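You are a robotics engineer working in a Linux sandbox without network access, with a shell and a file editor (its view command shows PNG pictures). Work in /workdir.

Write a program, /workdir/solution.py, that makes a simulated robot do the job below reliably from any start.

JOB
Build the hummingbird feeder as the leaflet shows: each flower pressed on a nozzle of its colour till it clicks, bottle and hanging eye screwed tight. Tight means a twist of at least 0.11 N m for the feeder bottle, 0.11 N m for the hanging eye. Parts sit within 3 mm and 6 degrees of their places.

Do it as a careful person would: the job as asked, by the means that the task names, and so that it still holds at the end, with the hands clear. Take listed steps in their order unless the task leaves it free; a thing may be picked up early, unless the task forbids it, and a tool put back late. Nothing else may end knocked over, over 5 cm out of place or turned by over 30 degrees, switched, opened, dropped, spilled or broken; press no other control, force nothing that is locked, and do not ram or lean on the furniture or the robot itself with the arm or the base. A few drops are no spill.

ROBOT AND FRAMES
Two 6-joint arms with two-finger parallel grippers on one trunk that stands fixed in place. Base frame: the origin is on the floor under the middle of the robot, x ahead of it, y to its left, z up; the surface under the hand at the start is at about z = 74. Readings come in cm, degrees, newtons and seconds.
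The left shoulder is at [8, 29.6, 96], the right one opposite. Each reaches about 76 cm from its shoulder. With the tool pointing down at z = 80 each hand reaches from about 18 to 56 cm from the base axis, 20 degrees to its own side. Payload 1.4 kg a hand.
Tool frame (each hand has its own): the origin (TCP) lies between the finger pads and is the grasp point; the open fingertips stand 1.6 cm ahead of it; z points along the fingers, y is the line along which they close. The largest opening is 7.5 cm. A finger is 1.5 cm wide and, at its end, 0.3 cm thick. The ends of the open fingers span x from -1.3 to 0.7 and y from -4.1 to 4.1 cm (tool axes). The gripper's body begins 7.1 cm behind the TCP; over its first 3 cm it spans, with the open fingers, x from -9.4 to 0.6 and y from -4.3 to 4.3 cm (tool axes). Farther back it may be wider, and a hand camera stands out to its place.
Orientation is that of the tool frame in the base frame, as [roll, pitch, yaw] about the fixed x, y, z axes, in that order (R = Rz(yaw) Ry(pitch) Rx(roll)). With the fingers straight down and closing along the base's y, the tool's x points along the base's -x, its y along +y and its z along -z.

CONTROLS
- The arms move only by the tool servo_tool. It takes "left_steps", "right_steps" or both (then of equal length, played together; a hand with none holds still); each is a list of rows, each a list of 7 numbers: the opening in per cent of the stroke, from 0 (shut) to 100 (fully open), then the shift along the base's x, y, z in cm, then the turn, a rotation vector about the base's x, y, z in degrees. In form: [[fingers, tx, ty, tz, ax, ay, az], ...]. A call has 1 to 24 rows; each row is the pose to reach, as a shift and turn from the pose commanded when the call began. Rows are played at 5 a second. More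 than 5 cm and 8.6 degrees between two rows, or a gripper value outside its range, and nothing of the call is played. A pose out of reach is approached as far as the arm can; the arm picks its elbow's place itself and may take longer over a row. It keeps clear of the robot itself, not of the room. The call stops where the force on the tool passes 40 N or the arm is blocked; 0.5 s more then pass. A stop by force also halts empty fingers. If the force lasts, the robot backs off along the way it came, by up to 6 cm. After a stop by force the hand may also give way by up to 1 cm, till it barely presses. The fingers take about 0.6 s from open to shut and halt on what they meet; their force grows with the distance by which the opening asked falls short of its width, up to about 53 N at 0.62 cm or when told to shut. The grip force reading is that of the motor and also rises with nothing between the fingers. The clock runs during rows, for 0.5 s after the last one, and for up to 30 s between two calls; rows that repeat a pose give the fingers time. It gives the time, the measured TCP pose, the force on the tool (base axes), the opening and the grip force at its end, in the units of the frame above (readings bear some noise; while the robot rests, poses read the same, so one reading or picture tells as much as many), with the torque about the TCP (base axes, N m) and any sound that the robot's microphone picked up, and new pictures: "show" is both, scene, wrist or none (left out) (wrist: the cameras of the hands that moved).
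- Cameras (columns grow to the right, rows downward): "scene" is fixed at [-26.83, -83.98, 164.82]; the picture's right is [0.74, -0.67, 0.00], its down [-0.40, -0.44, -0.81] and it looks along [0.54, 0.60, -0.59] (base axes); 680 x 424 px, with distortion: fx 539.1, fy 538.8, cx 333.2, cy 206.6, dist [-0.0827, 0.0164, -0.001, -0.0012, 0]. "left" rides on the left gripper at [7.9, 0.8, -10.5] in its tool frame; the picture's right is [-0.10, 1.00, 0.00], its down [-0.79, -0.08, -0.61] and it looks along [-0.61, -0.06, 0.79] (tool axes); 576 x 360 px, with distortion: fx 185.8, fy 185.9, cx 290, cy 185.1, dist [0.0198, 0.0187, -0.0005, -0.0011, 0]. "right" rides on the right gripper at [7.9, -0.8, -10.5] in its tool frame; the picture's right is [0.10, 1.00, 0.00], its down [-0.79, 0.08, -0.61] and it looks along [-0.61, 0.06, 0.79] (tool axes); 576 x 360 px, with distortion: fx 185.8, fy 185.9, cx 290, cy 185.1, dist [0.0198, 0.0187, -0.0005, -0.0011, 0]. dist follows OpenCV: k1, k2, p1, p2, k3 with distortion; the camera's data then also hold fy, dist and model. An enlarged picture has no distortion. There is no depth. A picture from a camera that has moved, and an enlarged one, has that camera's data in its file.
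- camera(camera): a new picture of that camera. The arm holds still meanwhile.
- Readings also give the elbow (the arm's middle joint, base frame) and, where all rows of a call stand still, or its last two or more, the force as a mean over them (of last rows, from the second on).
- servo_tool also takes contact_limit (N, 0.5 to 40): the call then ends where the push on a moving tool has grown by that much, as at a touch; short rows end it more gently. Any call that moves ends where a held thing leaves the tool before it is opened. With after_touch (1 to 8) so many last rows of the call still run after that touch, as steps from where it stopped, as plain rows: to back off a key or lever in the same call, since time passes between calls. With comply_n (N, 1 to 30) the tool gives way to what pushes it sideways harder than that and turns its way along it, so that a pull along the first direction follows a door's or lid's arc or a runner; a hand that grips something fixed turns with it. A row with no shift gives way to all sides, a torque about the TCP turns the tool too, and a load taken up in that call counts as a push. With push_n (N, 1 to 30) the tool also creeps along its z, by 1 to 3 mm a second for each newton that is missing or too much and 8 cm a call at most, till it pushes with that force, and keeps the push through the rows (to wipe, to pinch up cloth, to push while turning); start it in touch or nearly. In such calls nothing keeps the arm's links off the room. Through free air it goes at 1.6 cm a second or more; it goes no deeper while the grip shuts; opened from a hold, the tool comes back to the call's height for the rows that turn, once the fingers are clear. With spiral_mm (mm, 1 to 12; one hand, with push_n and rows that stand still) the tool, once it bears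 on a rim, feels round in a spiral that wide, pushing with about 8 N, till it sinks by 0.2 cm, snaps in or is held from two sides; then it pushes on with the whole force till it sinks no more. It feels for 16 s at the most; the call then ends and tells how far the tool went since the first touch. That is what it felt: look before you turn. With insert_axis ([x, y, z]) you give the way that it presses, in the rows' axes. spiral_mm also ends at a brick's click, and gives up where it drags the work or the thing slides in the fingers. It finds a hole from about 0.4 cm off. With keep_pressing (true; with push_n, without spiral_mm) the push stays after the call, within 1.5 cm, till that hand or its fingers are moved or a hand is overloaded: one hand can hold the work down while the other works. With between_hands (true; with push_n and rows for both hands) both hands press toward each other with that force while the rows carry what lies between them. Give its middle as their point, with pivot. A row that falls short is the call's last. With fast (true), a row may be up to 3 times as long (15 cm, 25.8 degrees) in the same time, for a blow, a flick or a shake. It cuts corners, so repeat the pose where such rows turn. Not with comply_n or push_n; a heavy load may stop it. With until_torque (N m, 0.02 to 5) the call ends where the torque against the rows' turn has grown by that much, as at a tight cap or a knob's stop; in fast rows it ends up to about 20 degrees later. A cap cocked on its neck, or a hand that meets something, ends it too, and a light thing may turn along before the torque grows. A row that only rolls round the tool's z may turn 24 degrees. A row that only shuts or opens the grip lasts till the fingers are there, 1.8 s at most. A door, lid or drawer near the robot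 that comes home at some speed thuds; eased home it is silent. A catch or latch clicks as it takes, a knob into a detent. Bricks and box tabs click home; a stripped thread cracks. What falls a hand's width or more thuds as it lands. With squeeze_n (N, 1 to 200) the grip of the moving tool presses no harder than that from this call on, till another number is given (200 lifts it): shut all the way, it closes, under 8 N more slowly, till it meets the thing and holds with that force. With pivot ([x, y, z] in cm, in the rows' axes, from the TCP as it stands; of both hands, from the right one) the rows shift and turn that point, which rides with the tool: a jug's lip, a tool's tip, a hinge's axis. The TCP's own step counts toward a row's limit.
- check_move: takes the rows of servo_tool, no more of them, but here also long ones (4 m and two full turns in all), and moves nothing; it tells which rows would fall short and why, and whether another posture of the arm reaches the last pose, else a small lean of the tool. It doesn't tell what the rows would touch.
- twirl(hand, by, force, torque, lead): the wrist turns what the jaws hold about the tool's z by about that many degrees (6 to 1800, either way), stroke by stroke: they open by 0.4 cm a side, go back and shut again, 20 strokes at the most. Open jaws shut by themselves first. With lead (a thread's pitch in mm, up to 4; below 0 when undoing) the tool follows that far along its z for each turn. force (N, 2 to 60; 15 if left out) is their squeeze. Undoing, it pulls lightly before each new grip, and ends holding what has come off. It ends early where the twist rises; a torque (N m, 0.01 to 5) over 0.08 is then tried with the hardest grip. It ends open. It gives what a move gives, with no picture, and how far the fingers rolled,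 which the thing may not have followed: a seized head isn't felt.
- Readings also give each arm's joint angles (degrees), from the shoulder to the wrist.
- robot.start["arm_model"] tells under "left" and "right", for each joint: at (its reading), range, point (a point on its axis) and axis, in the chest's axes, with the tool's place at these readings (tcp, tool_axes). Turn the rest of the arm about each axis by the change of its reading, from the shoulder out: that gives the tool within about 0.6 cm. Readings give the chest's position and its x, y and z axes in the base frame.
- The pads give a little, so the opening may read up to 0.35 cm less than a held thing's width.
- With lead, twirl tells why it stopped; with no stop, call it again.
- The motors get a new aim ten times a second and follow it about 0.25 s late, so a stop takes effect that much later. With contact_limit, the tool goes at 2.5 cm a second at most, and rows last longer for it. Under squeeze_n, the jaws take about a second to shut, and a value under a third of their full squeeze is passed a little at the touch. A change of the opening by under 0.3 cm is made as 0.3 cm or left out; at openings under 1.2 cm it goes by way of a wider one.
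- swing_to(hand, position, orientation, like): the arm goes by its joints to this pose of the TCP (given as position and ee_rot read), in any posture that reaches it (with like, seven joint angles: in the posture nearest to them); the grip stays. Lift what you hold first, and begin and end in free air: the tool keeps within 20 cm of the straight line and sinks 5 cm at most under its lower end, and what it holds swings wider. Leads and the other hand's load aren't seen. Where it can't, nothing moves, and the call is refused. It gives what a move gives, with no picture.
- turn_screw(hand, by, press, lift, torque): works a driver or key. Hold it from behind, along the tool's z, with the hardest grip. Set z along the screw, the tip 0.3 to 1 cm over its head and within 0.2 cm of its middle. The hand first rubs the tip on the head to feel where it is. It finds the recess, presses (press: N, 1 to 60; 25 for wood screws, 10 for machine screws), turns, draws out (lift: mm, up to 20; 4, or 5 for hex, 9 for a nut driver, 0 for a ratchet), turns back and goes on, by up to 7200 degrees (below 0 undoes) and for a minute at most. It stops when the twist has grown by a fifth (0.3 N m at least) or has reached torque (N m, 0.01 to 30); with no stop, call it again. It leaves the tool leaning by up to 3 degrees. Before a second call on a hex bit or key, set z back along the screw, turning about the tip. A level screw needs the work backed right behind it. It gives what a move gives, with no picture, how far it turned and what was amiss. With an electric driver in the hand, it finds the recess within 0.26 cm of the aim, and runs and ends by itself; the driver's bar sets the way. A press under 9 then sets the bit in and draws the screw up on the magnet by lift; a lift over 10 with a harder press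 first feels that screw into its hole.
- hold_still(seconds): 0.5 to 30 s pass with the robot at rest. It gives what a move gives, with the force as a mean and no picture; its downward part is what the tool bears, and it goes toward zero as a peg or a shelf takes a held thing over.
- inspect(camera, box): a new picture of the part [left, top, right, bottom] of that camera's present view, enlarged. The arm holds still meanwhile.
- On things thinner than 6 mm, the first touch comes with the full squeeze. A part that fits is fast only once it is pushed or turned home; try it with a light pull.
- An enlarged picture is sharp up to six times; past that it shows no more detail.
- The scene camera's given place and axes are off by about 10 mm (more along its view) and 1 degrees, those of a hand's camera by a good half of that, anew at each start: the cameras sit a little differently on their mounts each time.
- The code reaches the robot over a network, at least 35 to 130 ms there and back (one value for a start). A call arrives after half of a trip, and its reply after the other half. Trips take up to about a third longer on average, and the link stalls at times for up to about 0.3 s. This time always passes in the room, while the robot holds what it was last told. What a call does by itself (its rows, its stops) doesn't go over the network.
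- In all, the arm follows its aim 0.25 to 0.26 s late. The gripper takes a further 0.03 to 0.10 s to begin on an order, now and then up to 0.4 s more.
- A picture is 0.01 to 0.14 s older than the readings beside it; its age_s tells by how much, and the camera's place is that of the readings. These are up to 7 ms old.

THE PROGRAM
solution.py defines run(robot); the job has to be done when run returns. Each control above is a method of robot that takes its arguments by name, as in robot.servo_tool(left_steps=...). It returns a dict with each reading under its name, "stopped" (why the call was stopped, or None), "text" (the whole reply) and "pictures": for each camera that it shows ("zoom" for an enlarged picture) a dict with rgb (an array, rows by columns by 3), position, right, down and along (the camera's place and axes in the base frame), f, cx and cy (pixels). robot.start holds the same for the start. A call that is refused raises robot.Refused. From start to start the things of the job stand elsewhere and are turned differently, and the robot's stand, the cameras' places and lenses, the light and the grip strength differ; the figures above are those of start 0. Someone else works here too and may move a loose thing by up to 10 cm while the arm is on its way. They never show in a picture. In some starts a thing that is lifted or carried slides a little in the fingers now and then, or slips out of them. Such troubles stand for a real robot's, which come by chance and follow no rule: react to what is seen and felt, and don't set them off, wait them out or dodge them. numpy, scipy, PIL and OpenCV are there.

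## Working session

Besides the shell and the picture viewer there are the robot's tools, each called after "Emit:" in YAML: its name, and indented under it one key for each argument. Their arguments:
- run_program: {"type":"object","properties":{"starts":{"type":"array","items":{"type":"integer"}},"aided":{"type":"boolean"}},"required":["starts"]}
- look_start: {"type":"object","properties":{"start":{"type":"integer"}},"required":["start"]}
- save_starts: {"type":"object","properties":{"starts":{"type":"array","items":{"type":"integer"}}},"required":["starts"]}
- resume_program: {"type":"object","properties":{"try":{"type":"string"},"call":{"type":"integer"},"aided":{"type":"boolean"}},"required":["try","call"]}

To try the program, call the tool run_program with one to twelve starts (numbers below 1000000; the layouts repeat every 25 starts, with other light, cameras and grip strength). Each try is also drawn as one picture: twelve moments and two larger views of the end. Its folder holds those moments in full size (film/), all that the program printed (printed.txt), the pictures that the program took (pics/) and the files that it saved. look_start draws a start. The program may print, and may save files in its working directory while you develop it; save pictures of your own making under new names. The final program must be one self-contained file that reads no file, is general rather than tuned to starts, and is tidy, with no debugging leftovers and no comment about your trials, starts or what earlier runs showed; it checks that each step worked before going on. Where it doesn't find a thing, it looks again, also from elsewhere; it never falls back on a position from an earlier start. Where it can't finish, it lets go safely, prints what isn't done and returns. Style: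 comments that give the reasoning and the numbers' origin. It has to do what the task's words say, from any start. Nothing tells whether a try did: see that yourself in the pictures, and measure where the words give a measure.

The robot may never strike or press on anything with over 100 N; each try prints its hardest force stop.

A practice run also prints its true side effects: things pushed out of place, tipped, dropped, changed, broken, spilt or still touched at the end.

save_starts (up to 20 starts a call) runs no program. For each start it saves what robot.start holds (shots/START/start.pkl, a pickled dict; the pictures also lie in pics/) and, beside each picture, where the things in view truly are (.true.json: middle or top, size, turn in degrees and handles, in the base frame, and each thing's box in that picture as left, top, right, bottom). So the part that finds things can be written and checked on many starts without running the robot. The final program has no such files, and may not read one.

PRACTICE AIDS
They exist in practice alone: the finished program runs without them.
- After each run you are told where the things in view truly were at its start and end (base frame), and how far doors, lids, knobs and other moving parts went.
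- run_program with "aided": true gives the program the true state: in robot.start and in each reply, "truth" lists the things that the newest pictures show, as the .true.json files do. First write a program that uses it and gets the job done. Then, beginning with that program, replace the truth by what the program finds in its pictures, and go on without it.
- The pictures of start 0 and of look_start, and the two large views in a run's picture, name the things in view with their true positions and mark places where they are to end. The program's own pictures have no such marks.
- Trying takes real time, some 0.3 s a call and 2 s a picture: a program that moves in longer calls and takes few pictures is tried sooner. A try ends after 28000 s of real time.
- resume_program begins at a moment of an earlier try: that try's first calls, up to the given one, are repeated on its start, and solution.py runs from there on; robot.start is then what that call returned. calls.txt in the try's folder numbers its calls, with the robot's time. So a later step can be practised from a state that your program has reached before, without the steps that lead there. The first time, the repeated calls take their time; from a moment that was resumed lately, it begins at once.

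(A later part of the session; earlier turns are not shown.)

Emit:
run_program:
  starts: [12,15,38,42,43,45,46,48,44,47]
  aided: true

```text
start 12: the program ran to its end; ended at 1233 s after 775 calls; force stops 1, the hardest at 40 N; side effects: none; picture: runs/056_start12/film.png
truly, at the start (base frame, cm): feeder basin middle [57.8, -4.5, 76.7], turned 115.0 degrees; feeder cover middle [40.5, 23.5, 74.9], turned 76.0 degrees; rain hood middle [60.6, -26.9, 75.7], turned 105.0 degrees; ant cup middle [44.6, -20.5, 75.0], turned 18.0 degrees; yellow feeder flower middle [41.2, 37.7, 75.0], turned -88.0 degrees; white feeder flower middle [56.9, 14.0, 75.0], turned -174.0 degrees; yellow feeder flower middle [41.1, -2.9, 75.0], turned 178.0 degrees; white feeder flower middle [66.5, 22.4, 75.0], turned 130.0 degrees; yellow feeder flower middle [65.5, 42.7, 75.0], turned 81.0 degrees; white feeder flower middle [52.9, 33.5, 75.0], turned 5.0 degrees; feeder bottle middle [43.5, -49.7, 76.8], turned 135.0 degrees; hanging eye middle [45.9, -31.2, 74.9], turned 42.0 degrees
truly, at the end (base frame, cm): feeder basin middle [28.6, -8.3, 76.7], turned 13.0 degrees; feeder cover middle [28.7, -8.2, 77.5], turned 160.0 degrees; rain hood middle [28.7, -8.2, 90.5], turned -118.0 degrees; ant cup middle [28.7, -8.3, 93.2], turned -174.0 degrees; yellow feeder flower middle [29.6, -13.1, 78.0], turned -34.0 degrees; white feeder flower middle [33.4, -9.9, 78.0], turned 134.0 degrees; yellow feeder flower middle [24.1, -6.6, 78.0], turned -48.0 degrees; white feeder flower middle [27.9, -3.4, 78.0], turned -149.0 degrees; yellow feeder flower middle [32.5, -5.1, 78.0], turned 141.0 degrees; white feeder flower middle [25.0, -11.4, 78.0], turned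 137.0 degrees; feeder bottle middle [28.6, -8.3, 86.7], turned 49.0 degrees; hanging eye middle [28.6, -8.3, 96.2], turned -66.0 degrees
END left: [] calls 775 clock 1233.0
stat {'route': [76.0, 6.0], 'servo_tool': [521.0, 2916.0], 'inspect': [159.0, 196.0], 'fit': [1065.0, 56.0], 'camera': [95.0, 116.0]} real 3327

start 15: the program ran to its end; ended at 1281 s after 750 calls; force stops 0; side effects: none; picture: runs/056_start15/film.png
truly, at the start (base frame, cm): feeder basin middle [47.7, -26.2, 76.7], turned 87.0 degrees; feeder cover middle [29.0, -15.9, 74.9], turned -7.0 degrees; rain hood middle [48.2, -44.9, 75.7], turned -176.0 degrees; ant cup middle [35.5, -59.9, 75.0], turned -125.0 degrees; yellow feeder flower middle [49.1, 12.2, 75.0], turned 157.0 degrees; white feeder flower middle [55.0, 15.9, 75.0], turned 133.0 degrees; yellow feeder flower middle [33.5, 11.3, 75.0], turned 45.0 degrees; white feeder flower middle [70.0, 10.2, 75.0], turned -136.0 degrees; yellow feeder flower middle [48.7, -1.7, 75.0], turned -173.0 degrees; white feeder flower middle [54.6, -13.4, 75.0], turned -113.0 degrees; feeder bottle middle [30.9, -40.4, 76.8], turned 3.0 degrees; hanging eye middle [67.6, -45.3, 74.9], turned -61.0 degrees; folded yellow t-shirt middle [42.5, 67.5, 77.1], turned -89.0 degrees; folded yellow t-shirt middle [43.5, 67.9, 75.0], turned -91.0 degrees
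truly, at the end (base frame, cm): feeder basin middle [29.5, -6.6, 76.7], turned 148.0 degrees; feeder cover middle [29.4, -6.6, 77.5], turned 2.0 degrees; rain hood middle [29.5, -6.6, 90.5], turned 61.0 degrees; ant cup middle [29.5, -6.6, 93.2], turned -3.0 degrees; yellow feeder flower middle [34.3, -6.4, 78.0], turned 174.0 degrees; white feeder flower middle [31.7, -2.3, 78.0], turned 62.0 degrees; yellow feeder flower middle [26.8, -2.5, 78.0], turned 40.0 degrees; white feeder flower middle [24.5, -6.8, 78.0], turned -134.0 degrees; yellow feeder flower middle [27.1, -10.9, 78.0], turned 104.0 degrees; white feeder flower middle [32.0, -10.7, 78.0], turned -43.0 degrees; feeder bottle middle [29.5, -6.6, 86.7], turned 101.0 degrees; hanging eye middle [29.5, -6.6, 96.2], turned 117.0 degrees
END left: [] calls 750 clock 1280.9
stat {'route': [68.0, 6.0], 'servo_tool': [507.0, 3106.0], 'inspect': [155.0, 212.0], 'fit': [1096.0, 67.0], 'camera': [88.0, 121.0]} real 3548

start 38: the program ran to its end; ended at 1160 s after 685 calls; force stops 0; side effects: none; picture: runs/056_start38/film.png
truly, at the start (base frame, cm): feeder basin middle [44.9, -8.9, 76.7], turned -8.0 degrees; feeder cover middle [36.0, 17.2, 74.9], turned -67.0 degrees; rain hood middle [57.4, -30.5, 75.7], turned -12.0 degrees; ant cup middle [39.9, -45.0, 75.0], turned -122.0 degrees; yellow feeder flower middle [46.7, 30.3, 75.0], turned 168.0 degrees; white feeder flower middle [66.1, 22.3, 75.0], turned -131.0 degrees; yellow feeder flower middle [58.3, 18.7, 75.0], turned 16.0 degrees; white feeder flower middle [52.3, 15.0, 75.0], turned 173.0 degrees; yellow feeder flower middle [50.7, 20.4, 75.0], turned -26.0 degrees; white feeder flower middle [48.2, 43.0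, 75.0], turned -179.0 degrees; feeder bottle middle [63.1, 2.1, 76.8], turned 69.0 degrees; hanging eye middle [43.0, -23.7, 74.9], turned -165.0 degrees
truly, at the end (base frame, cm): feeder basin middle [32.3, -8.9, 76.7], turned -99.0 degrees; feeder cover middle [32.2, -9.1, 78.9], turned -178.0 degrees; rain hood middle [32.2, -8.9, 90.5], turned 80.0 degrees; ant cup middle [32.3, -8.8, 93.2], turned -9.0 degrees; yellow feeder flower middle [34.8, -13.3, 79.4], turned 81.0 degrees; white feeder flower middle [29.7, -4.9, 79.5], turned 55.0 degrees; yellow feeder flower middle [27.3, -9.2, 79.5], turned -129.0 degrees; white feeder flower middle [29.9, -13.4, 79.4], turned 22.0 degrees; yellow feeder flower middle [34.6, -4.8, 79.5], turned 157.0 degrees; white feeder flower middle [37.1, -9.0, 79.4], turned 22.0 degrees; feeder bottle middle [32.3, -8.9, 86.7], turned 159.0 degrees; hanging eye middle [32.3, -8.8, 96.2], turned 105.0 degrees
END left: [] calls 685 clock 1159.7
stat {'route': [64.0, 6.0], 'servo_tool': [468.0, 3064.0], 'inspect': [138.0, 193.0], 'fit': [981.0, 61.0], 'camera': [79.0, 106.0]} real 3463

start 42: the program ran to its end; ended at 1042 s after 658 calls; force stops 0; side effects: none; picture: runs/056_start42/film.png
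truly, at the start (base frame, cm): feeder basin middle [61.2, -4.6, 76.7], turned 114.0 degrees; feeder cover middle [63.9, 16.1, 74.9], turned -94.0 degrees; rain hood middle [65.6, -31.1, 75.7], turned -109.0 degrees; ant cup middle [40.2, -30.2, 75.0], turned -166.0 degrees; yellow feeder flower middle [28.8, 18.2, 75.0], turned -78.0 degrees; white feeder flower middle [47.4, 14.7, 75.0], turned 15.0 degrees; yellow feeder flower middle [44.1, 22.1, 75.0], turned -140.0 degrees; white feeder flower middle [54.7, 39.7, 75.0], turned -117.0 degrees; yellow feeder flower middle [39.9, 30.7, 75.0], turned 19.0 degrees; white feeder flower middle [52.8, 13.9, 75.0], turned -9.0 degrees; feeder bottle middle [44.8, -20.8, 76.8], turned 177.0 degrees; hanging eye middle [45.3, -9.0, 74.9], turned -108.0 degrees
truly, at the end (base frame, cm): feeder basin middle [29.9, -8.6, 76.7], turned 179.0 degrees; feeder cover middle [29.9, -8.6, 77.5], turned -81.0 degrees; rain hood middle [29.9, -8.6, 90.5], turned 140.0 degrees; ant cup middle [29.9, -8.6, 93.2], turned -36.0 degrees; yellow feeder flower middle [25.3, -6.9, 78.0], turned -36.0 degrees; white feeder flower middle [29.1, -3.8, 78.0], turned -18.0 degrees; yellow feeder flower middle [33.7, -5.5, 78.0], turned -138.0 degrees; white feeder flower middle [34.5, -10.4, 78.0], turned -127.0 degrees; yellow feeder flower middle [30.7, -13.5, 78.0], turned -23.0 degrees; white feeder flower middle [26.1, -11.7, 78.0], turned -115.0 degrees; feeder bottle middle [29.9, -8.6, 86.7], turned -27.0 degrees; hanging eye middle [29.9, -8.6, 96.2], turned -59.0 degrees
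END left: [] calls 658 clock 1041.5
stat {'route': [58.0, 6.0], 'servo_tool': [451.0, 2679.0], 'inspect': [131.0, 179.0], 'fit': [851.0, 53.0], 'camera': [76.0, 101.0]} real 3051

start 43: the program ran to its end; ended at 1238 s after 741 calls; force stops 0; side effects: none; picture: runs/056_start43/film.png
truly, at the start (base frame, cm): feeder basin middle [43.1, -5.8, 76.7], turned 114.0 degrees; feeder cover middle [54.8, 16.6, 74.9], turned -2.0 degrees; rain hood middle [62.4, -30.2, 75.7], turned -114.0 degrees; ant cup middle [48.1, -22.4, 75.0], turned -68.0 degrees; yellow feeder flower middle [67.1, 5.1, 75.0], turned -66.0 degrees; white feeder flower middle [68.5, 31.8, 75.0], turned -144.0 degrees; yellow feeder flower middle [44.4, 20.6, 75.0], turned -102.0 degrees; white feeder flower middle [50.7, 40.4, 75.0], turned 15.0 degrees; yellow feeder flower middle [66.7, 17.3, 75.0], turned -180.0 degrees; white feeder flower middle [34.0, 25.3, 75.0], turned 69.0 degrees; feeder bottle middle [63.2, -8.3, 76.8], turned -106.0 degrees; hanging eye middle [45.0, -50.9, 74.9], turned -118.0 degrees; table football ball middle [63.6, -45.2, 76.3], turned 50.0 degrees; small wooden dish middle [63.6, -45.7, 75.4], turned -119.0 degrees
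truly, at the end (base frame, cm): feeder basin middle [31.7, -9.3, 76.7], turned 2.0 degrees; feeder cover middle [31.7, -9.3, 77.5], turned -53.0 degrees; rain hood middle [31.7, -9.3, 90.5], turned -144.0 degrees; ant cup middle [31.7, -9.3, 93.2], turned 19.0 degrees; yellow feeder flower middle [33.6, -4.8, 78.0], turned 133.0 degrees; white feeder flower middle [28.8, -5.4, 78.0], turned 22.0 degrees; yellow feeder flower middle [34.7, -13.2, 78.0], turned 68.0 degrees; white feeder flower middle [36.6, -8.6, 78.0], turned 163.0 degrees; yellow feeder flower middle [26.9, -9.9, 78.0], turned -30.0 degrees; white feeder flower middle [29.9, -13.8, 78.0], turned -47.0 degrees; feeder bottle middle [31.7, -9.3, 86.7], turned 166.0 degrees; hanging eye middle [31.7, -9.3, 96.2], turned 107.0 degrees
END left: [] calls 741 clock 1238.0
stat {'route': [69.0, 6.0], 'servo_tool': [502.0, 2966.0], 'inspect': [151.0, 191.0], 'fit': [1026.0, 57.0], 'camera': [88.0, 114.0]} real 3371

start 45: the program ran to its end; ended at 1160 s after 708 calls; force stops 0; side effects: none; picture: runs/056_start45/film.png
truly, at the start (base frame, cm): feeder basin middle [34.1, 4.4, 76.7], turned -11.0 degrees; feeder cover middle [60.5, 3.6, 74.9], turned 152.0 degrees; rain hood middle [63.9, -15.9, 75.7], turned 3.0 degrees; ant cup middle [38.4, -31.8, 75.0], turned 163.0 degrees; yellow feeder flower middle [38.3, 43.9, 75.0], turned -5.0 degrees; white feeder flower middle [49.1, 24.7, 75.0], turned -131.0 degrees; yellow feeder flower middle [55.5, 21.9, 75.0], turned -17.0 degrees; white feeder flower middle [67.7, 26.6, 75.0], turned -148.0 degrees; yellow feeder flower middle [42.9, 27.3, 75.0], turned -65.0 degrees; white feeder flower middle [66.1, 19.4,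 75.0], turned -60.0 degrees; feeder bottle middle [49.3, -29.0, 76.8], turned 69.0 degrees; hanging eye middle [50.1, -10.1, 74.9], turned 83.0 degrees; table football ball middle [56.7, -36.6, 76.3], turned 79.0 degrees; small wooden dish middle [57.0, -37.0, 75.4], turned -90.0 degrees
truly, at the end (base frame, cm): feeder basin middle [29.6, -10.4, 76.7], turned -16.0 degrees; feeder cover middle [29.7, -10.4, 77.5], turned 106.0 degrees; rain hood middle [29.7, -10.5, 90.5], turned 153.0 degrees; ant cup middle [29.6, -10.5, 93.2], turned -38.0 degrees; yellow feeder flower middle [28.3, -5.7, 78.0], turned -109.0 degrees; white feeder flower middle [33.1, -6.9, 78.0], turned 138.0 degrees; yellow feeder flower middle [26.2, -14.0, 78.0], turned -86.0 degrees; white feeder flower middle [31.0, -15.2, 78.0], turned 109.0 degrees; yellow feeder flower middle [34.4, -11.7, 78.0], turned -62.0 degrees; white feeder flower middle [24.9, -9.2, 78.0], turned -137.0 degrees; feeder bottle middle [29.6, -10.4, 86.7], turned 107.0 degrees; hanging eye middle [29.6, -10.4, 96.2], turned -73.0 degrees
END left: [] calls 708 clock 1159.7
stat {'route': [63.0, 6.0], 'servo_tool': [473.0, 2741.0], 'inspect': [149.0, 187.0], 'fit': [985.0, 52.0], 'camera': [86.0, 115.0]} real 3136

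start 46: the program ran to its end; ended at 1116 s after 708 calls; force stops 0; side effects: none; picture: runs/056_start46/film.png
truly, at the start (base frame, cm): feeder basin middle [49.2, -6.6, 76.7], turned -175.0 degrees; feeder cover middle [51.2, 15.1, 74.9], turned 4.0 degrees; rain hood middle [61.2, -33.4, 75.7], turned 103.0 degrees; ant cup middle [48.1, -31.5, 75.0], turned -27.0 degrees; yellow feeder flower middle [40.9, 39.4, 75.0], turned -98.0 degrees; white feeder flower middle [59.3, 37.5, 75.0], turned 7.0 degrees; yellow feeder flower middle [30.6, 2.8, 75.0], turned -155.0 degrees; white feeder flower middle [64.0, 25.2, 75.0], turned -131.0 degrees; yellow feeder flower middle [37.4, 30.1, 75.0], turned -103.0 degrees; white feeder flower middle [51.3, 34.5, 75.0], turned 78.0 degrees; feeder bottle middle [40.9, -51.8, 76.8], turned -36.0 degrees; hanging eye middle [31.0, -22.6, 74.9], turned -47.0 degrees; table football ball middle [58.5, -49.1, 76.3], turned 106.0 degrees; small wooden dish middle [58.9, -49.3, 75.4], turned -62.0 degrees
truly, at the end (base frame, cm): feeder basin middle [30.1, -9.1, 76.7], turned 134.0 degrees; feeder cover middle [30.1, -9.2, 77.5], turned -172.0 degrees; rain hood middle [30.1, -9.1, 90.5], turned -116.0 degrees; ant cup middle [30.1, -9.1, 93.2], turned 50.0 degrees; yellow feeder flower middle [33.1, -13.0, 78.0], turned -159.0 degrees; white feeder flower middle [28.3, -13.7, 78.0], turned -145.0 degrees; yellow feeder flower middle [25.2, -9.9, 78.0], turned 122.0 degrees; white feeder flower middle [27.1, -5.3, 78.0], turned 84.0 degrees; yellow feeder flower middle [31.9, -4.6, 78.0], turned 121.0 degrees; white feeder flower middle [34.9, -8.5, 78.0], turned -73.0 degrees; feeder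 bottle middle [30.1, -9.1, 86.7], turned -67.0 degrees; hanging eye middle [30.1, -9.1, 96.2], turned -62.0 degrees
END left: [] calls 708 clock 1116.0
stat {'route': [60.0, 4.0], 'servo_tool': [477.0, 2655.0], 'inspect': [147.0, 191.0], 'fit': [962.0, 55.0], 'camera': [84.0, 108.0]} real 3046

start 48: the program ran to its end; ended at 1192 s after 721 calls; force stops 0; side effects: none; picture: runs/056_start48/film.png
truly, at the start (base frame, cm): feeder basin middle [40.7, -9.9, 76.7], turned -8.0 degrees; feeder cover middle [38.2, 24.1, 74.9], turned 159.0 degrees; rain hood middle [61.9, 0.2, 75.7], turned -106.0 degrees; ant cup middle [50.9, -27.7, 75.0], turned -90.0 degrees; yellow feeder flower middle [65.5, 14.7, 75.0], turned 159.0 degrees; white feeder flower middle [58.5, 39.5, 75.0], turned 127.0 degrees; yellow feeder flower middle [56.7, 18.6, 75.0], turned -97.0 degrees; white feeder flower middle [46.7, 3.5, 75.0], turned -103.0 degrees; white feeder flower middle [62.5, 22.2, 75.0], turned -84.0 degrees; feeder bottle middle [63.7, -29.1, 76.8], turned 46.0 degrees; hanging eye middle [29.0, -33.0, 74.9], turned 46.0 degrees; table football ball middle [49.8, -48.5, 76.3], turned 50.0 degrees; small wooden dish middle [49.9, -49.0, 75.4], turned -118.0 degrees
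truly, at the end (base frame, cm): feeder basin middle [29.5, -8.9, 76.7], turned 17.0 degrees; feeder cover middle [29.5, -8.9, 77.5], turned 93.0 degrees; rain hood middle [29.5, -8.9, 90.5], turned 40.0 degrees; ant cup middle [29.4, -8.9, 93.2], turned 66.0 degrees; yellow feeder flower middle [33.8, -11.1, 78.0], turned 132.0 degrees; white feeder flower middle [33.5, -6.2, 78.0], turned -8.0 degrees; white feeder flower middle [25.1, -6.7, 78.0], turned -53.0 degrees; yellow feeder flower middle [25.4, -11.6, 78.0], turned 167.0 degrees; white feeder flower middle [29.8, -13.8, 78.0], turned -121.0 degrees; feeder bottle middle [29.5, -8.9, 86.7], turned -122.0 degrees; hanging eye middle [29.5, -8.9, 96.2], turned -65.0 degrees
END left: [] calls 721 clock 1192.0
stat {'route': [72.0, 7.0], 'servo_tool': [483.0, 2766.0], 'inspect': [150.0, 191.0], 'fit': [1077.0, 65.0], 'camera': [88.0, 116.0]} real 3180

start 44: the program ran to its end; ended at 1603 s after 943 calls; force stops 0; side effects: none; picture: runs/056_start44/film.png
truly, at the start (base frame, cm): feeder basin middle [49.6, -15.1, 76.7], turned -92.0 degrees; feeder cover middle [34.0, 3.6, 74.9], turned -15.0 degrees; rain hood middle [59.3, -43.6, 75.7], turned 167.0 degrees; ant cup middle [37.6, -42.0, 75.0], turned -153.0 degrees; yellow feeder flower middle [59.5, 19.5, 75.0], turned 15.0 degrees; white feeder flower middle [64.7, -4.0, 75.0], turned -13.0 degrees; yellow feeder flower middle [53.6, 26.2, 75.0], turned -38.0 degrees; white feeder flower middle [44.7, 22.5, 75.0], turned -64.0 degrees; yellow feeder flower middle [33.7, 20.4, 75.0], turned -93.0 degrees; white feeder flower middle [70.8, -6.1, 75.0], turned 131.0 degrees; feeder bottle middle [67.4, -23.7, 76.8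], turned -132.0 degrees; hanging eye middle [37.1, -21.2, 74.9], turned -169.0 degrees; table football ball middle [47.5, -57.9, 76.3], turned 75.0 degrees; small wooden dish middle [47.7, -58.3, 75.4], turned -94.0 degrees; folded yellow t-shirt middle [42.5, 77.5, 77.1], turned -89.0 degrees
truly, at the end (base frame, cm): feeder basin middle [31.1, -7.4, 76.7], turned -124.0 degrees; feeder cover middle [31.1, -7.3, 77.5], turned -69.0 degrees; rain hood middle [31.1, -7.4, 90.5], turned -17.0 degrees; ant cup middle [31.0, -7.4, 93.2], turned -68.0 degrees; yellow feeder flower middle [32.8, -11.9, 78.0], turned 105.0 degrees; white feeder flower middle [29.3, -2.8, 78.0], turned -112.0 degrees; yellow feeder flower middle [26.2, -6.6, 78.0], turned 179.0 degrees; white feeder flower middle [35.9, -8.1, 78.0], turned 162.0 degrees; yellow feeder flower middle [34.1, -3.5, 78.0], turned 154.0 degrees; white feeder flower middle [28.0, -11.1, 78.0], turned 14.0 degrees; feeder bottle middle [31.1, -7.4, 86.7], turned 73.0 degrees; hanging eye middle [31.1, -7.4, 96.2], turned -66.0 degrees
END left: [] calls 943 clock 1603.3
stat {'route': [88.0, 7.0], 'servo_tool': [632.0, 3560.0], 'inspect': [194.0, 242.0], 'fit': [1463.0, 87.0], 'camera': [117.0, 160.0]} real 4108

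start 47: the program ran to its end; ended at 1149 s after 712 calls; force stops 0; side effects: none; picture: runs/056_start47/film.png
truly, at the start (base frame, cm): feeder basin middle [43.8, -6.9, 76.7], turned -92.0 degrees; feeder cover middle [35.0, 17.5, 74.9], turned 68.0 degrees; rain hood middle [64.9, -6.0, 75.7], turned 34.0 degrees; ant cup middle [25.2, -19.4, 75.0], turned -23.0 degrees; yellow feeder flower middle [59.3, 45.5, 75.0], turned 54.0 degrees; white feeder flower middle [45.5, 35.1, 75.0], turned 59.0 degrees; yellow feeder flower middle [47.0, 23.1, 75.0], turned -86.0 degrees; white feeder flower middle [50.1, 46.2, 75.0], turned 32.0 degrees; yellow feeder flower middle [67.2, 30.0, 75.0], turned -43.0 degrees; white feeder flower middle [39.9, 43.4, 75.0], turned 168.0 degrees; feeder bottle middle [66.2, 12.9, 76.8], turned -120.0 degrees; hanging eye middle [67.2, -18.9, 74.9], turned 24.0 degrees; table football ball middle [47.0, -40.7, 76.3], turned 63.0 degrees; small wooden dish middle [47.2, -41.2, 75.4], turned -106.0 degrees
truly, at the end (base frame, cm): feeder basin middle [30.9, -8.4, 76.7], turned -176.0 degrees; feeder cover middle [31.0, -8.4, 77.5], turned 37.0 degrees; rain hood middle [30.9, -8.4, 90.5], turned -125.0 degrees; ant cup middle [30.9, -8.4, 93.2], turned 10.0 degrees; yellow feeder flower middle [31.6, -13.3, 78.0], turned -13.0 degrees; white feeder flower middle [35.5, -10.3, 78.0], turned 46.0 degrees; yellow feeder flower middle [26.5, -6.4, 78.0], turned -119.0 degrees; white feeder flower middle [27.1, -11.3, 78.0], turned 96.0 degrees; yellow feeder flower middle [34.9, -5.5, 78.0], turned -41.0 degrees; white feeder flower middle [30.4, -3.5, 78.0], turned 87.0 degrees; feeder bottle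 middle [30.9, -8.4, 86.7], turned 117.0 degrees; hanging eye middle [30.9, -8.4, 96.2], turned -61.0 degrees
END left: [] calls 712 clock 1148.6
stat {'route': [62.0, 6.0], 'servo_tool': [467.0, 2769.0], 'inspect': [155.0, 201.0], 'fit': [1311.0, 76.0], 'camera': [90.0, 107.0]} real 3194
```

```bash
cd /workdir; grep -n "STEP\|height_of\|slip_on\|touch_on\|press_on\|recover\|: the\|: no" runs/056_start38/log.txt | cut -c1-170 | head -60
```

```text
1:STEP finding the parts call 0 clock 0
124:STEP basin call 31 clock 62.4
170:STEP cover call 53 clock 100.6
222:  [82] slip_on left    True off[ 0.01 -0.01 -0.01] F[0.8, -0.2, 2.1] 
232:  [89] height_of left cover 0.08 err[-0.07  0.    0.1 ] tilt0
234:STEP yellow flower 1 call 89 clock 151.7
280:  [111] press_on left    True off[-0.12  0.28 -0.19] F[-1.0, 1.5, 11.4] 
291:STEP yellow flower 2 call 116 clock 189.7
338:  [138] press_on left    True off[ 0.   -0.   -0.13] F[2.0, -2.5, 11.5] 
351:STEP yellow flower 3 call 143 clock 227.0
415:  [170] press_on left    True off[-0.32  0.36 -0.27] F[-1.5, 5.2, 11.1] 
430:STEP white flower 1 call 175 clock 270.9
501:  [204] press_on left    True off[-0.14  0.01 -0.12] F[1.7, -1.3, 13.6] 
518:STEP white flower 2 call 209 clock 323.1
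573:  [229] press_on left    True off[-0.15  0.21 -0.21] F[1.1, 0.3, 11.4] 
592:STEP white flower 3 call 234 clock 358.9
683:  [277] press_on left    True off[-0.14  0.3  -0.08] F[-0.1, -0.4, 6.4] 
704:STEP bottle call 282 clock 428.3
852:  [360] touch_on left    True off[-0.06  0.02 -0.07] F[2.5, -5.2, 0.2] err[ 0.05  0.13 -0.05] tilt0
876:  [367] height_of left bottle 1.03 err[ 0.01 -0.03  0.03] tilt0
990:  [454] height_of right bottle -0.09 err[ 0.02  0.01 -0.09] tilt0
993:STEP hood call 454 clock 762.5
1037:  [479] slip_on right    True off[-0.21 -0.08  0.04] F[0.3, 0.5, 5.2] 
1049:  [486] height_of right hood 0.05 err[-0.06 -0.13 -0.  ] tilt0
1051:STEP ant cup call 486 clock 802.8
1091:  [507] slip_on right    True off[-0.07 -0.01  0.  ] F[1.7, 1.1, 5.2] 
1105:  [514] height_of right ant cup -0.05 err[-0.03 -0.09 -0.11] tilt0
1107:STEP hanging eye call 514 clock 839.4
1163:  [541] touch_on right    True off[-0.   -0.03 -0.22] F[1.4, 3.8, -0.6] err[-0.06 -0.03 -0.22] tilt0
1179:  [548] height_of right hanging eye 0.61 err[-0.03 -0.13 -0.19] tilt0
1206:hanging eye: the hanging eye is not where it was
1207:  [565] recover 
1392:  [682] height_of right hanging eye -0.13 err[-0.02 -0.17 -0.13] tilt0
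```

View /workdir/runs/056_start38/film.png

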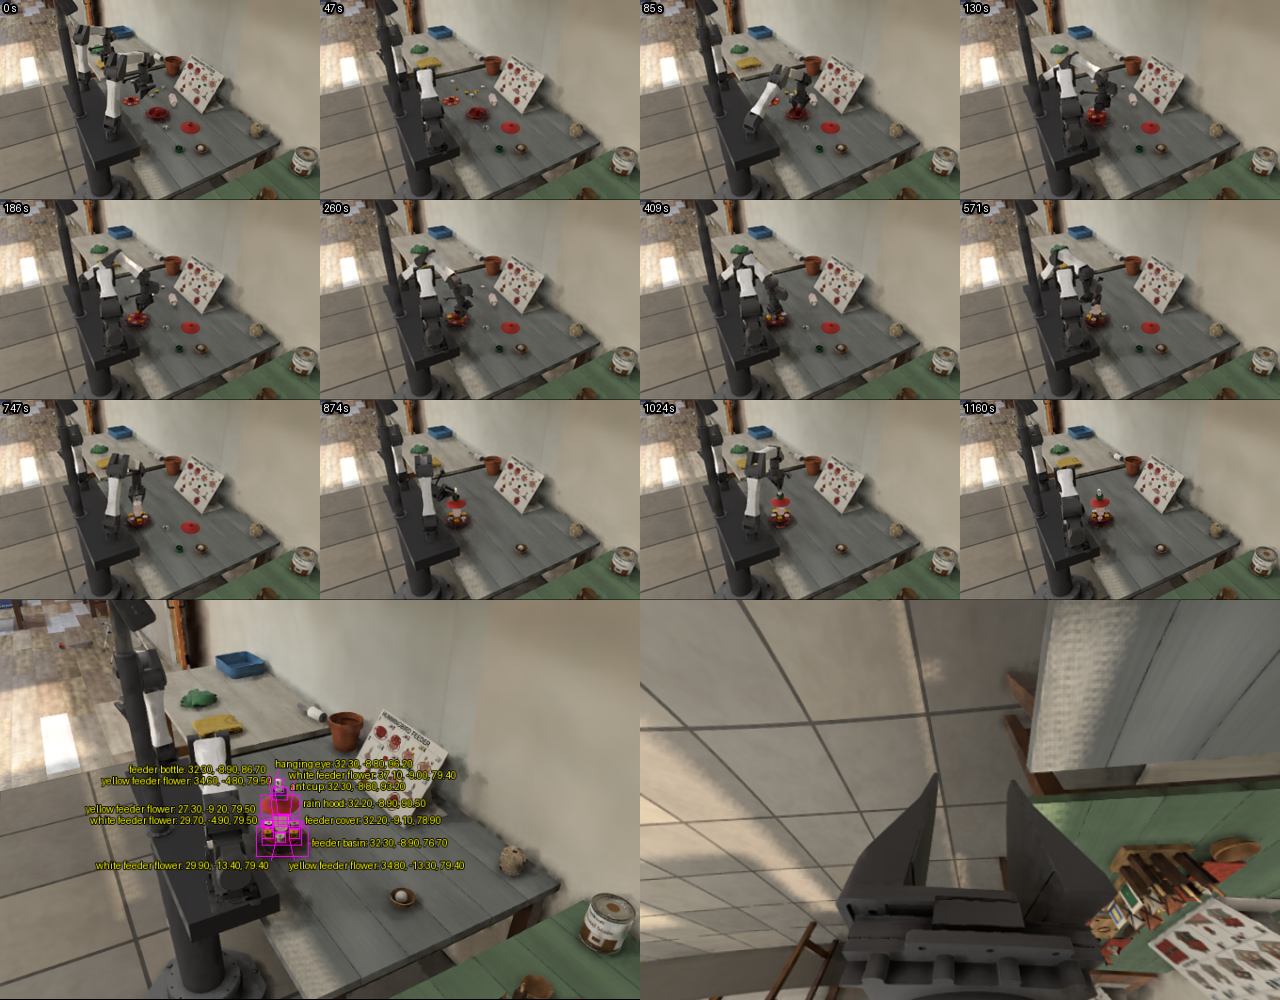

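```bash
cd /workdir; grep -n "cover n" runs/056_start38/log.txt | awk -F'sd' '{print $1}' | cut -c1-130 | awk 'NR>8' | tail -42; dev/rg 056_start38 262 285 190 | grep -v "flower n"
```

```text
319:      fit[130] scene cover n509 q0.85 s2.0 d[-0.27 -0.71  0.52  0.04 -0.01  0.02] 
327:      fit[135] left cover n233 q0.79 s1.6 d[-0.05  0.1   0.05 -0.06 -0.13  0.04] 
331:      fit[136] scene cover n483 q0.82 s1.8 d[-0.26 -0.69  0.52  0.04  0.01  0.02] 
343:      fit[142] left cover n256 q0.85 s1.3 d[-0.06  0.06  0.1  -0.   -0.09  0.07] 
347:      fit[143] scene cover n498 q0.84 s2.2 d[-0.24 -0.72  0.48 -0.   -0.02  0.15] 
375:      fit[156] left cover n257 q0.82 s1.5 d[-0.04  0.07  0.06 -0.15  0.02  0.17] 
380:      fit[157] scene cover n428 q0.88 s1.8 d[-0.24 -0.65  0.48 -0.   -0.02  0.02] 
390:      fit[163] left cover n264 q0.81 s1.5 d[-0.06  0.06  0.06 -0.05 -0.05 -0.07] 
395:      fit[164] scene cover n404 q0.87 s1.7 d[-0.24 -0.64  0.47  0.   -0.01  0.01] 
402:      fit[167] left cover n255 q0.79 s1.1 d[-0.03  0.05  0.05 -0.03 -0.01 -0.02] 
407:      fit[168] scene cover n394 q0.87 s1.6 d[-0.22 -0.59  0.45  0.01 -0.01  0.  ] 
420:      fit[174] left cover n243 q0.78 s1.9 d[-0.    0.14  0.07 -0.12 -0.01 -1.65] 
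425:      fit[175] scene cover n411 q0.86 s1.9 d[-0.2  -0.65  0.47  0.03 -0.02 -0.06] 
454:      fit[189] left cover n191 q0.72 s1.6 d[-0.    0.12  0.07 -0.05 -0.06 -0.06] 
460:      fit[190] scene cover n454 q0.86 s1.9 d[-0.25 -0.67  0.48  0.   -0.02 -0.01] 
470:      fit[195] left cover n191 q0.72 s1.4 d[-0.04  0.09  0.06 -0.05  0.01  0.05] 
476:      fit[196] scene cover n449 q0.85 s1.7 d[-0.23 -0.62  0.48 -0.02  0.02 -0.  ] 
486:      fit[201] left cover n184 q0.76 s1.4 d[-0.03  0.09  0.08 -0.05 -0.01  0.03] 
492:      fit[202] scene cover n445 q0.85 s1.7 d[-0.23 -0.62  0.48 -0.03  0.01 -0.01] 
506:      fit[208] left cover n189 q0.68 s1.2 d[-0.04  0.08  0.07 -0.1  -0.01  1.19] 
512:      fit[209] scene cover n415 q0.84 s1.8 d[-0.2  -0.58  0.4   0.06 -0.03 -0.14] 
539:      fit[221] left cover n222 q0.74 s1.5 d[ 0.01  0.07  0.08 -0.14  0.06  0.06] 
546:      fit[222] scene cover n414 q0.83 s1.5 d[-0.21 -0.55  0.41  0.07 -0.01 -0.03] 
556:      fit[226] left cover n225 q0.76 s1.2 d[-0.01  0.05  0.08 -0.07  0.01 -0.09] 
563:      fit[227] scene cover n408 q0.82 s1.4 d[-0.19 -0.52  0.39  0.06 -0.01 -0.  ] 
578:      fit[233] left cover n207 q0.74 s1.5 d[-0.02  0.07  0.1  -0.13  0.02  1.07] 
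585:      fit[234] scene cover n383 q0.83 s1.8 d[-0.2  -0.56  0.38  0.04  0.    0.09] 
644:      fit[268] left cover n188 q0.72 s1.2 d[-0.03  0.05  0.06 -0.03 -0.13 -0.03] 
652:      fit[269] scene cover n310 q0.85 s1.4 d[-0.19 -0.52  0.39  0.06  0.01 -0.02] 
665:      fit[275] left cover n189 q0.74 s1.4 d[-0.03  0.07  0.07  0.01 -0.08  0.02] 
673:      fit[276] scene cover n271 q0.85 s1.4 d[-0.18 -0.5   0.37  0.04 -0.01 -0.03] 
688:      fit[281] left cover n172 q0.70 s2.2 d[ 0.01  0.16  0.08 -0.08 -0.05 -2.87] 
696:      fit[282] scene cover n330 q0.80 s2.1 d[-0.13 -0.55  0.37 -0.05 -0.04  0.11] 
771:      fit[338] left cover n90 q0.72 s1.2 d[ 0.04  0.12  0.02 -0.03  0.01  0.1 ] 
791:      fit[349] left cover n92 q0.67 s0.9 d[ 0.05  0.03  0.07  0.04 -0.02  0.01] 
800:      fit[350] scene cover n252 q0.77 s0.9 d[-0.13 -0.35  0.26 -0.02 -0.01 -0.02] 
811:      fit[353] left cover n87 q0.64 s0.9 d[ 0.04  0.03  0.08  0.04 -0.02  0.01] 
820:      fit[354] scene cover n251 q0.81 s1.1 d[-0.15 -0.41  0.31  0.03 -0.03 -0.01] 
833:      fit[358] left cover n90 q0.71 s0.9 d[ 0.03  0.    0.11  0.15 -0.04  0.12] 
842:      fit[359] scene cover n234 q0.83 s1.3 d[-0.13 -0.4   0.28  0.15  0.09 -0.1 ] 
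857:      fit[364] left cover n71 q0.66 s0.7 d[-0.01  0.02  0.07  0.02 -0.02  0.66] 
866:      fit[365] scene cover n251 q0.78 s1.6 d[-0.17 -0.48  0.31  0.07 -0.09  0.  ] 
   [262] l n8 at[45.47 22.11 76.17] off[ 0.23 -0.19  0.44] F[-2.6, 0.8, -0.1] T[0.0, -0.02, 0.0] g4.62  
   [263] l n3 at[45.48 22.08 76.14] off[ 0.23 -0.22  0.4 ] F[-2.4, 0.3, 0.5] T[0.01, -0.02, 0.03] g2.94 {'squeeze_n': 40} 
  [263] close_on left white flower slant10 tilt10 at[46 22 76] gap 2.94
   [264] l n6 at[45.43 22.11 79.63] off[-0.3  -0.1  -0.83] F[-0.6, -1.0, -2.7] T[0.0, -0.06, 0.01] g2.94  
   [266] l n18 at[ 26.99 -10.89  81.72] off[ 0.32 -0.15  0.96] F[-0.1, -0.7, 1.1] T[0.01, 0.03, -0.03] g2.94  
  [266] carry left  q[-64  50  69  54  -5 -27] tilt9 slid[-0.09  0.01  0.04 -0.12 -0.21 -0.5 ]
      fit[268] left basin n164 q0.74 s1.1 d[ 0.03 -0.11 -0.08  0.03 -0.03 -0.03] sd[0.13 0.14 0.13] -> [0.02 0.02 0.02]
      fit[268] left cover n188 q0.72 s1.2 d[-0.03  0.05  0.06 -0.03 -0.13 -0.03] sd[0.06 0.06 0.08] -> [0.01 0.02 0.03]
      fit[269] scene basin n140 q0.75 s1.5 d[ 0.15  0.43 -0.3  -0.13  0.04  0.  ] sd[0.15 0.38 0.3 ] -> [0.1  0.23 0.18]
      fit[269] scene cover n310 q0.85 s1.4 d[-0.19 -0.52  0.39  0.06  0.01 -0.02] sd[0.15 0.38 0.3 ] -> [0.07 0.19 0.15]
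   [270] l n8 at[ 27.13 -10.67  80.68] off[ 0.47 -0.    0.71] F[0.1, 0.8, 0.7] T[0.04, 0.03, -0.04] g2.94  
   [271] l n8 at[ 26.98 -10.95  80.81] off[ 0.36 -0.24  0.82] F[0.5, 1.0, 1.4] T[0.0, 0.03, -0.04] g2.94  
   [272] l n8 at[ 27.02 -10.9   80.76] off[ 0.42 -0.21  0.77] F[0.0, 1.1, 1.1] T[0.0, 0.0, -0.04] g2.94  
   [273] l n8 at[ 26.96 -10.86  80.7 ] off[ 0.38 -0.19  0.71] F[-0.3, 2.3, 2.1] T[-0.05, 0.06, -0.03] g2.94  
      fit[275] left basin n144 q0.68 s1.2 d[ 0.04 -0.06 -0.11  0.09  0.03 -0.02] sd[0.1  0.11 0.11] -> [0.02 0.02 0.02]
      fit[275] left cover n189 q0.74 s1.4 d[-0.03  0.07  0.07  0.01 -0.08  0.02] sd[0.05 0.06 0.07] -> [0.01 0.01 0.03]
      fit[276] scene basin n140 q0.73 s1.6 d[ 0.15  0.44 -0.31 -0.12  0.02  0.  ] sd[0.15 0.38 0.3 ] -> [0.1  0.24 0.19]
      fit[276] scene cover n271 q0.85 s1.4 d[-0.18 -0.5   0.37  0.04 -0.01 -0.03] sd[0.15 0.38 0.3 ] -> [0.08 0.2  0.16]
  [276] align left    off[ 0.02 -0.03  1.4 ] err[-0.01  0.02 -0.06] tilt1
   [277] servo_tool None {'heard': 'snap'}
   [277] l n11 at[ 26.8  -10.59  79.25] off[ 0.59 -0.69  2.05] F[-0.1, -0.4, 6.4] T[-0.16, -0.08, 0.02] g2.94  snap
  [277] press_on left    True off[-0.14  0.3  -0.08] F[-0.1, -0.4, 6.4] 
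   [278] l n2 at[ 26.77 -10.56  79.24] off[ 0.4  -0.47  0.79] F[1.6, -3.1, 1.7] T[-0.01, 0.0, 0.04] g2.94  
   [279] l n3 at[ 26.75 -10.52  79.27] off[ 0.39 -0.43  0.82] F[0.4, 0.5, 1.5] T[-0.02, 0.02, 0.05] g4.14  
   [280] l n6 at[ 26.71 -10.45  82.38] off[-0.07  0.23 -0.89] F[0.4, 0.0, -2.9] T[-0.04, -0.02, 0.04] g4.14  
      fit[281] left basin n178 q0.71 s1.0 d[-0.04 -0.07 -0.11 -0.01  0.08 -0.  ] sd[0.33 0.34 0.12] -> [0.02 0.02 0.02]
      fit[281] left cover n172 q0.70 s2.2 d[ 0.01  0.16  0.08 -0.08 -0.05 -2.87] sd[0.08 0.09 0.08] -> [0.02 0.02 0.03]
      fit[282] scene basin n148 q0.81 s1.4 d[ 0.1   0.39 -0.21  0.03  0.04 -0.  ] sd[0.18 0.39 0.3 ] -> [0.11 0.25 0.2 ]
      fit[282] scene cover n330 q0.80 s2.1 d[-0.13 -0.55  0.37 -0.05 -0.04  0.11] sd[0.16 0.39 0.3 ] -> [0.07 0.19 0.15]
  [282] fetch bottle
  [282] pick right bottle slant134 tilt47 at[63  2 77]
   [284] l n47 at[ 1.9  53.54 99.2 ] off[ 0.12  0.45 -0.01] F[0.8, 3.6, 1.0] T[0.08, 0.0, -0.01] g4.14  
```

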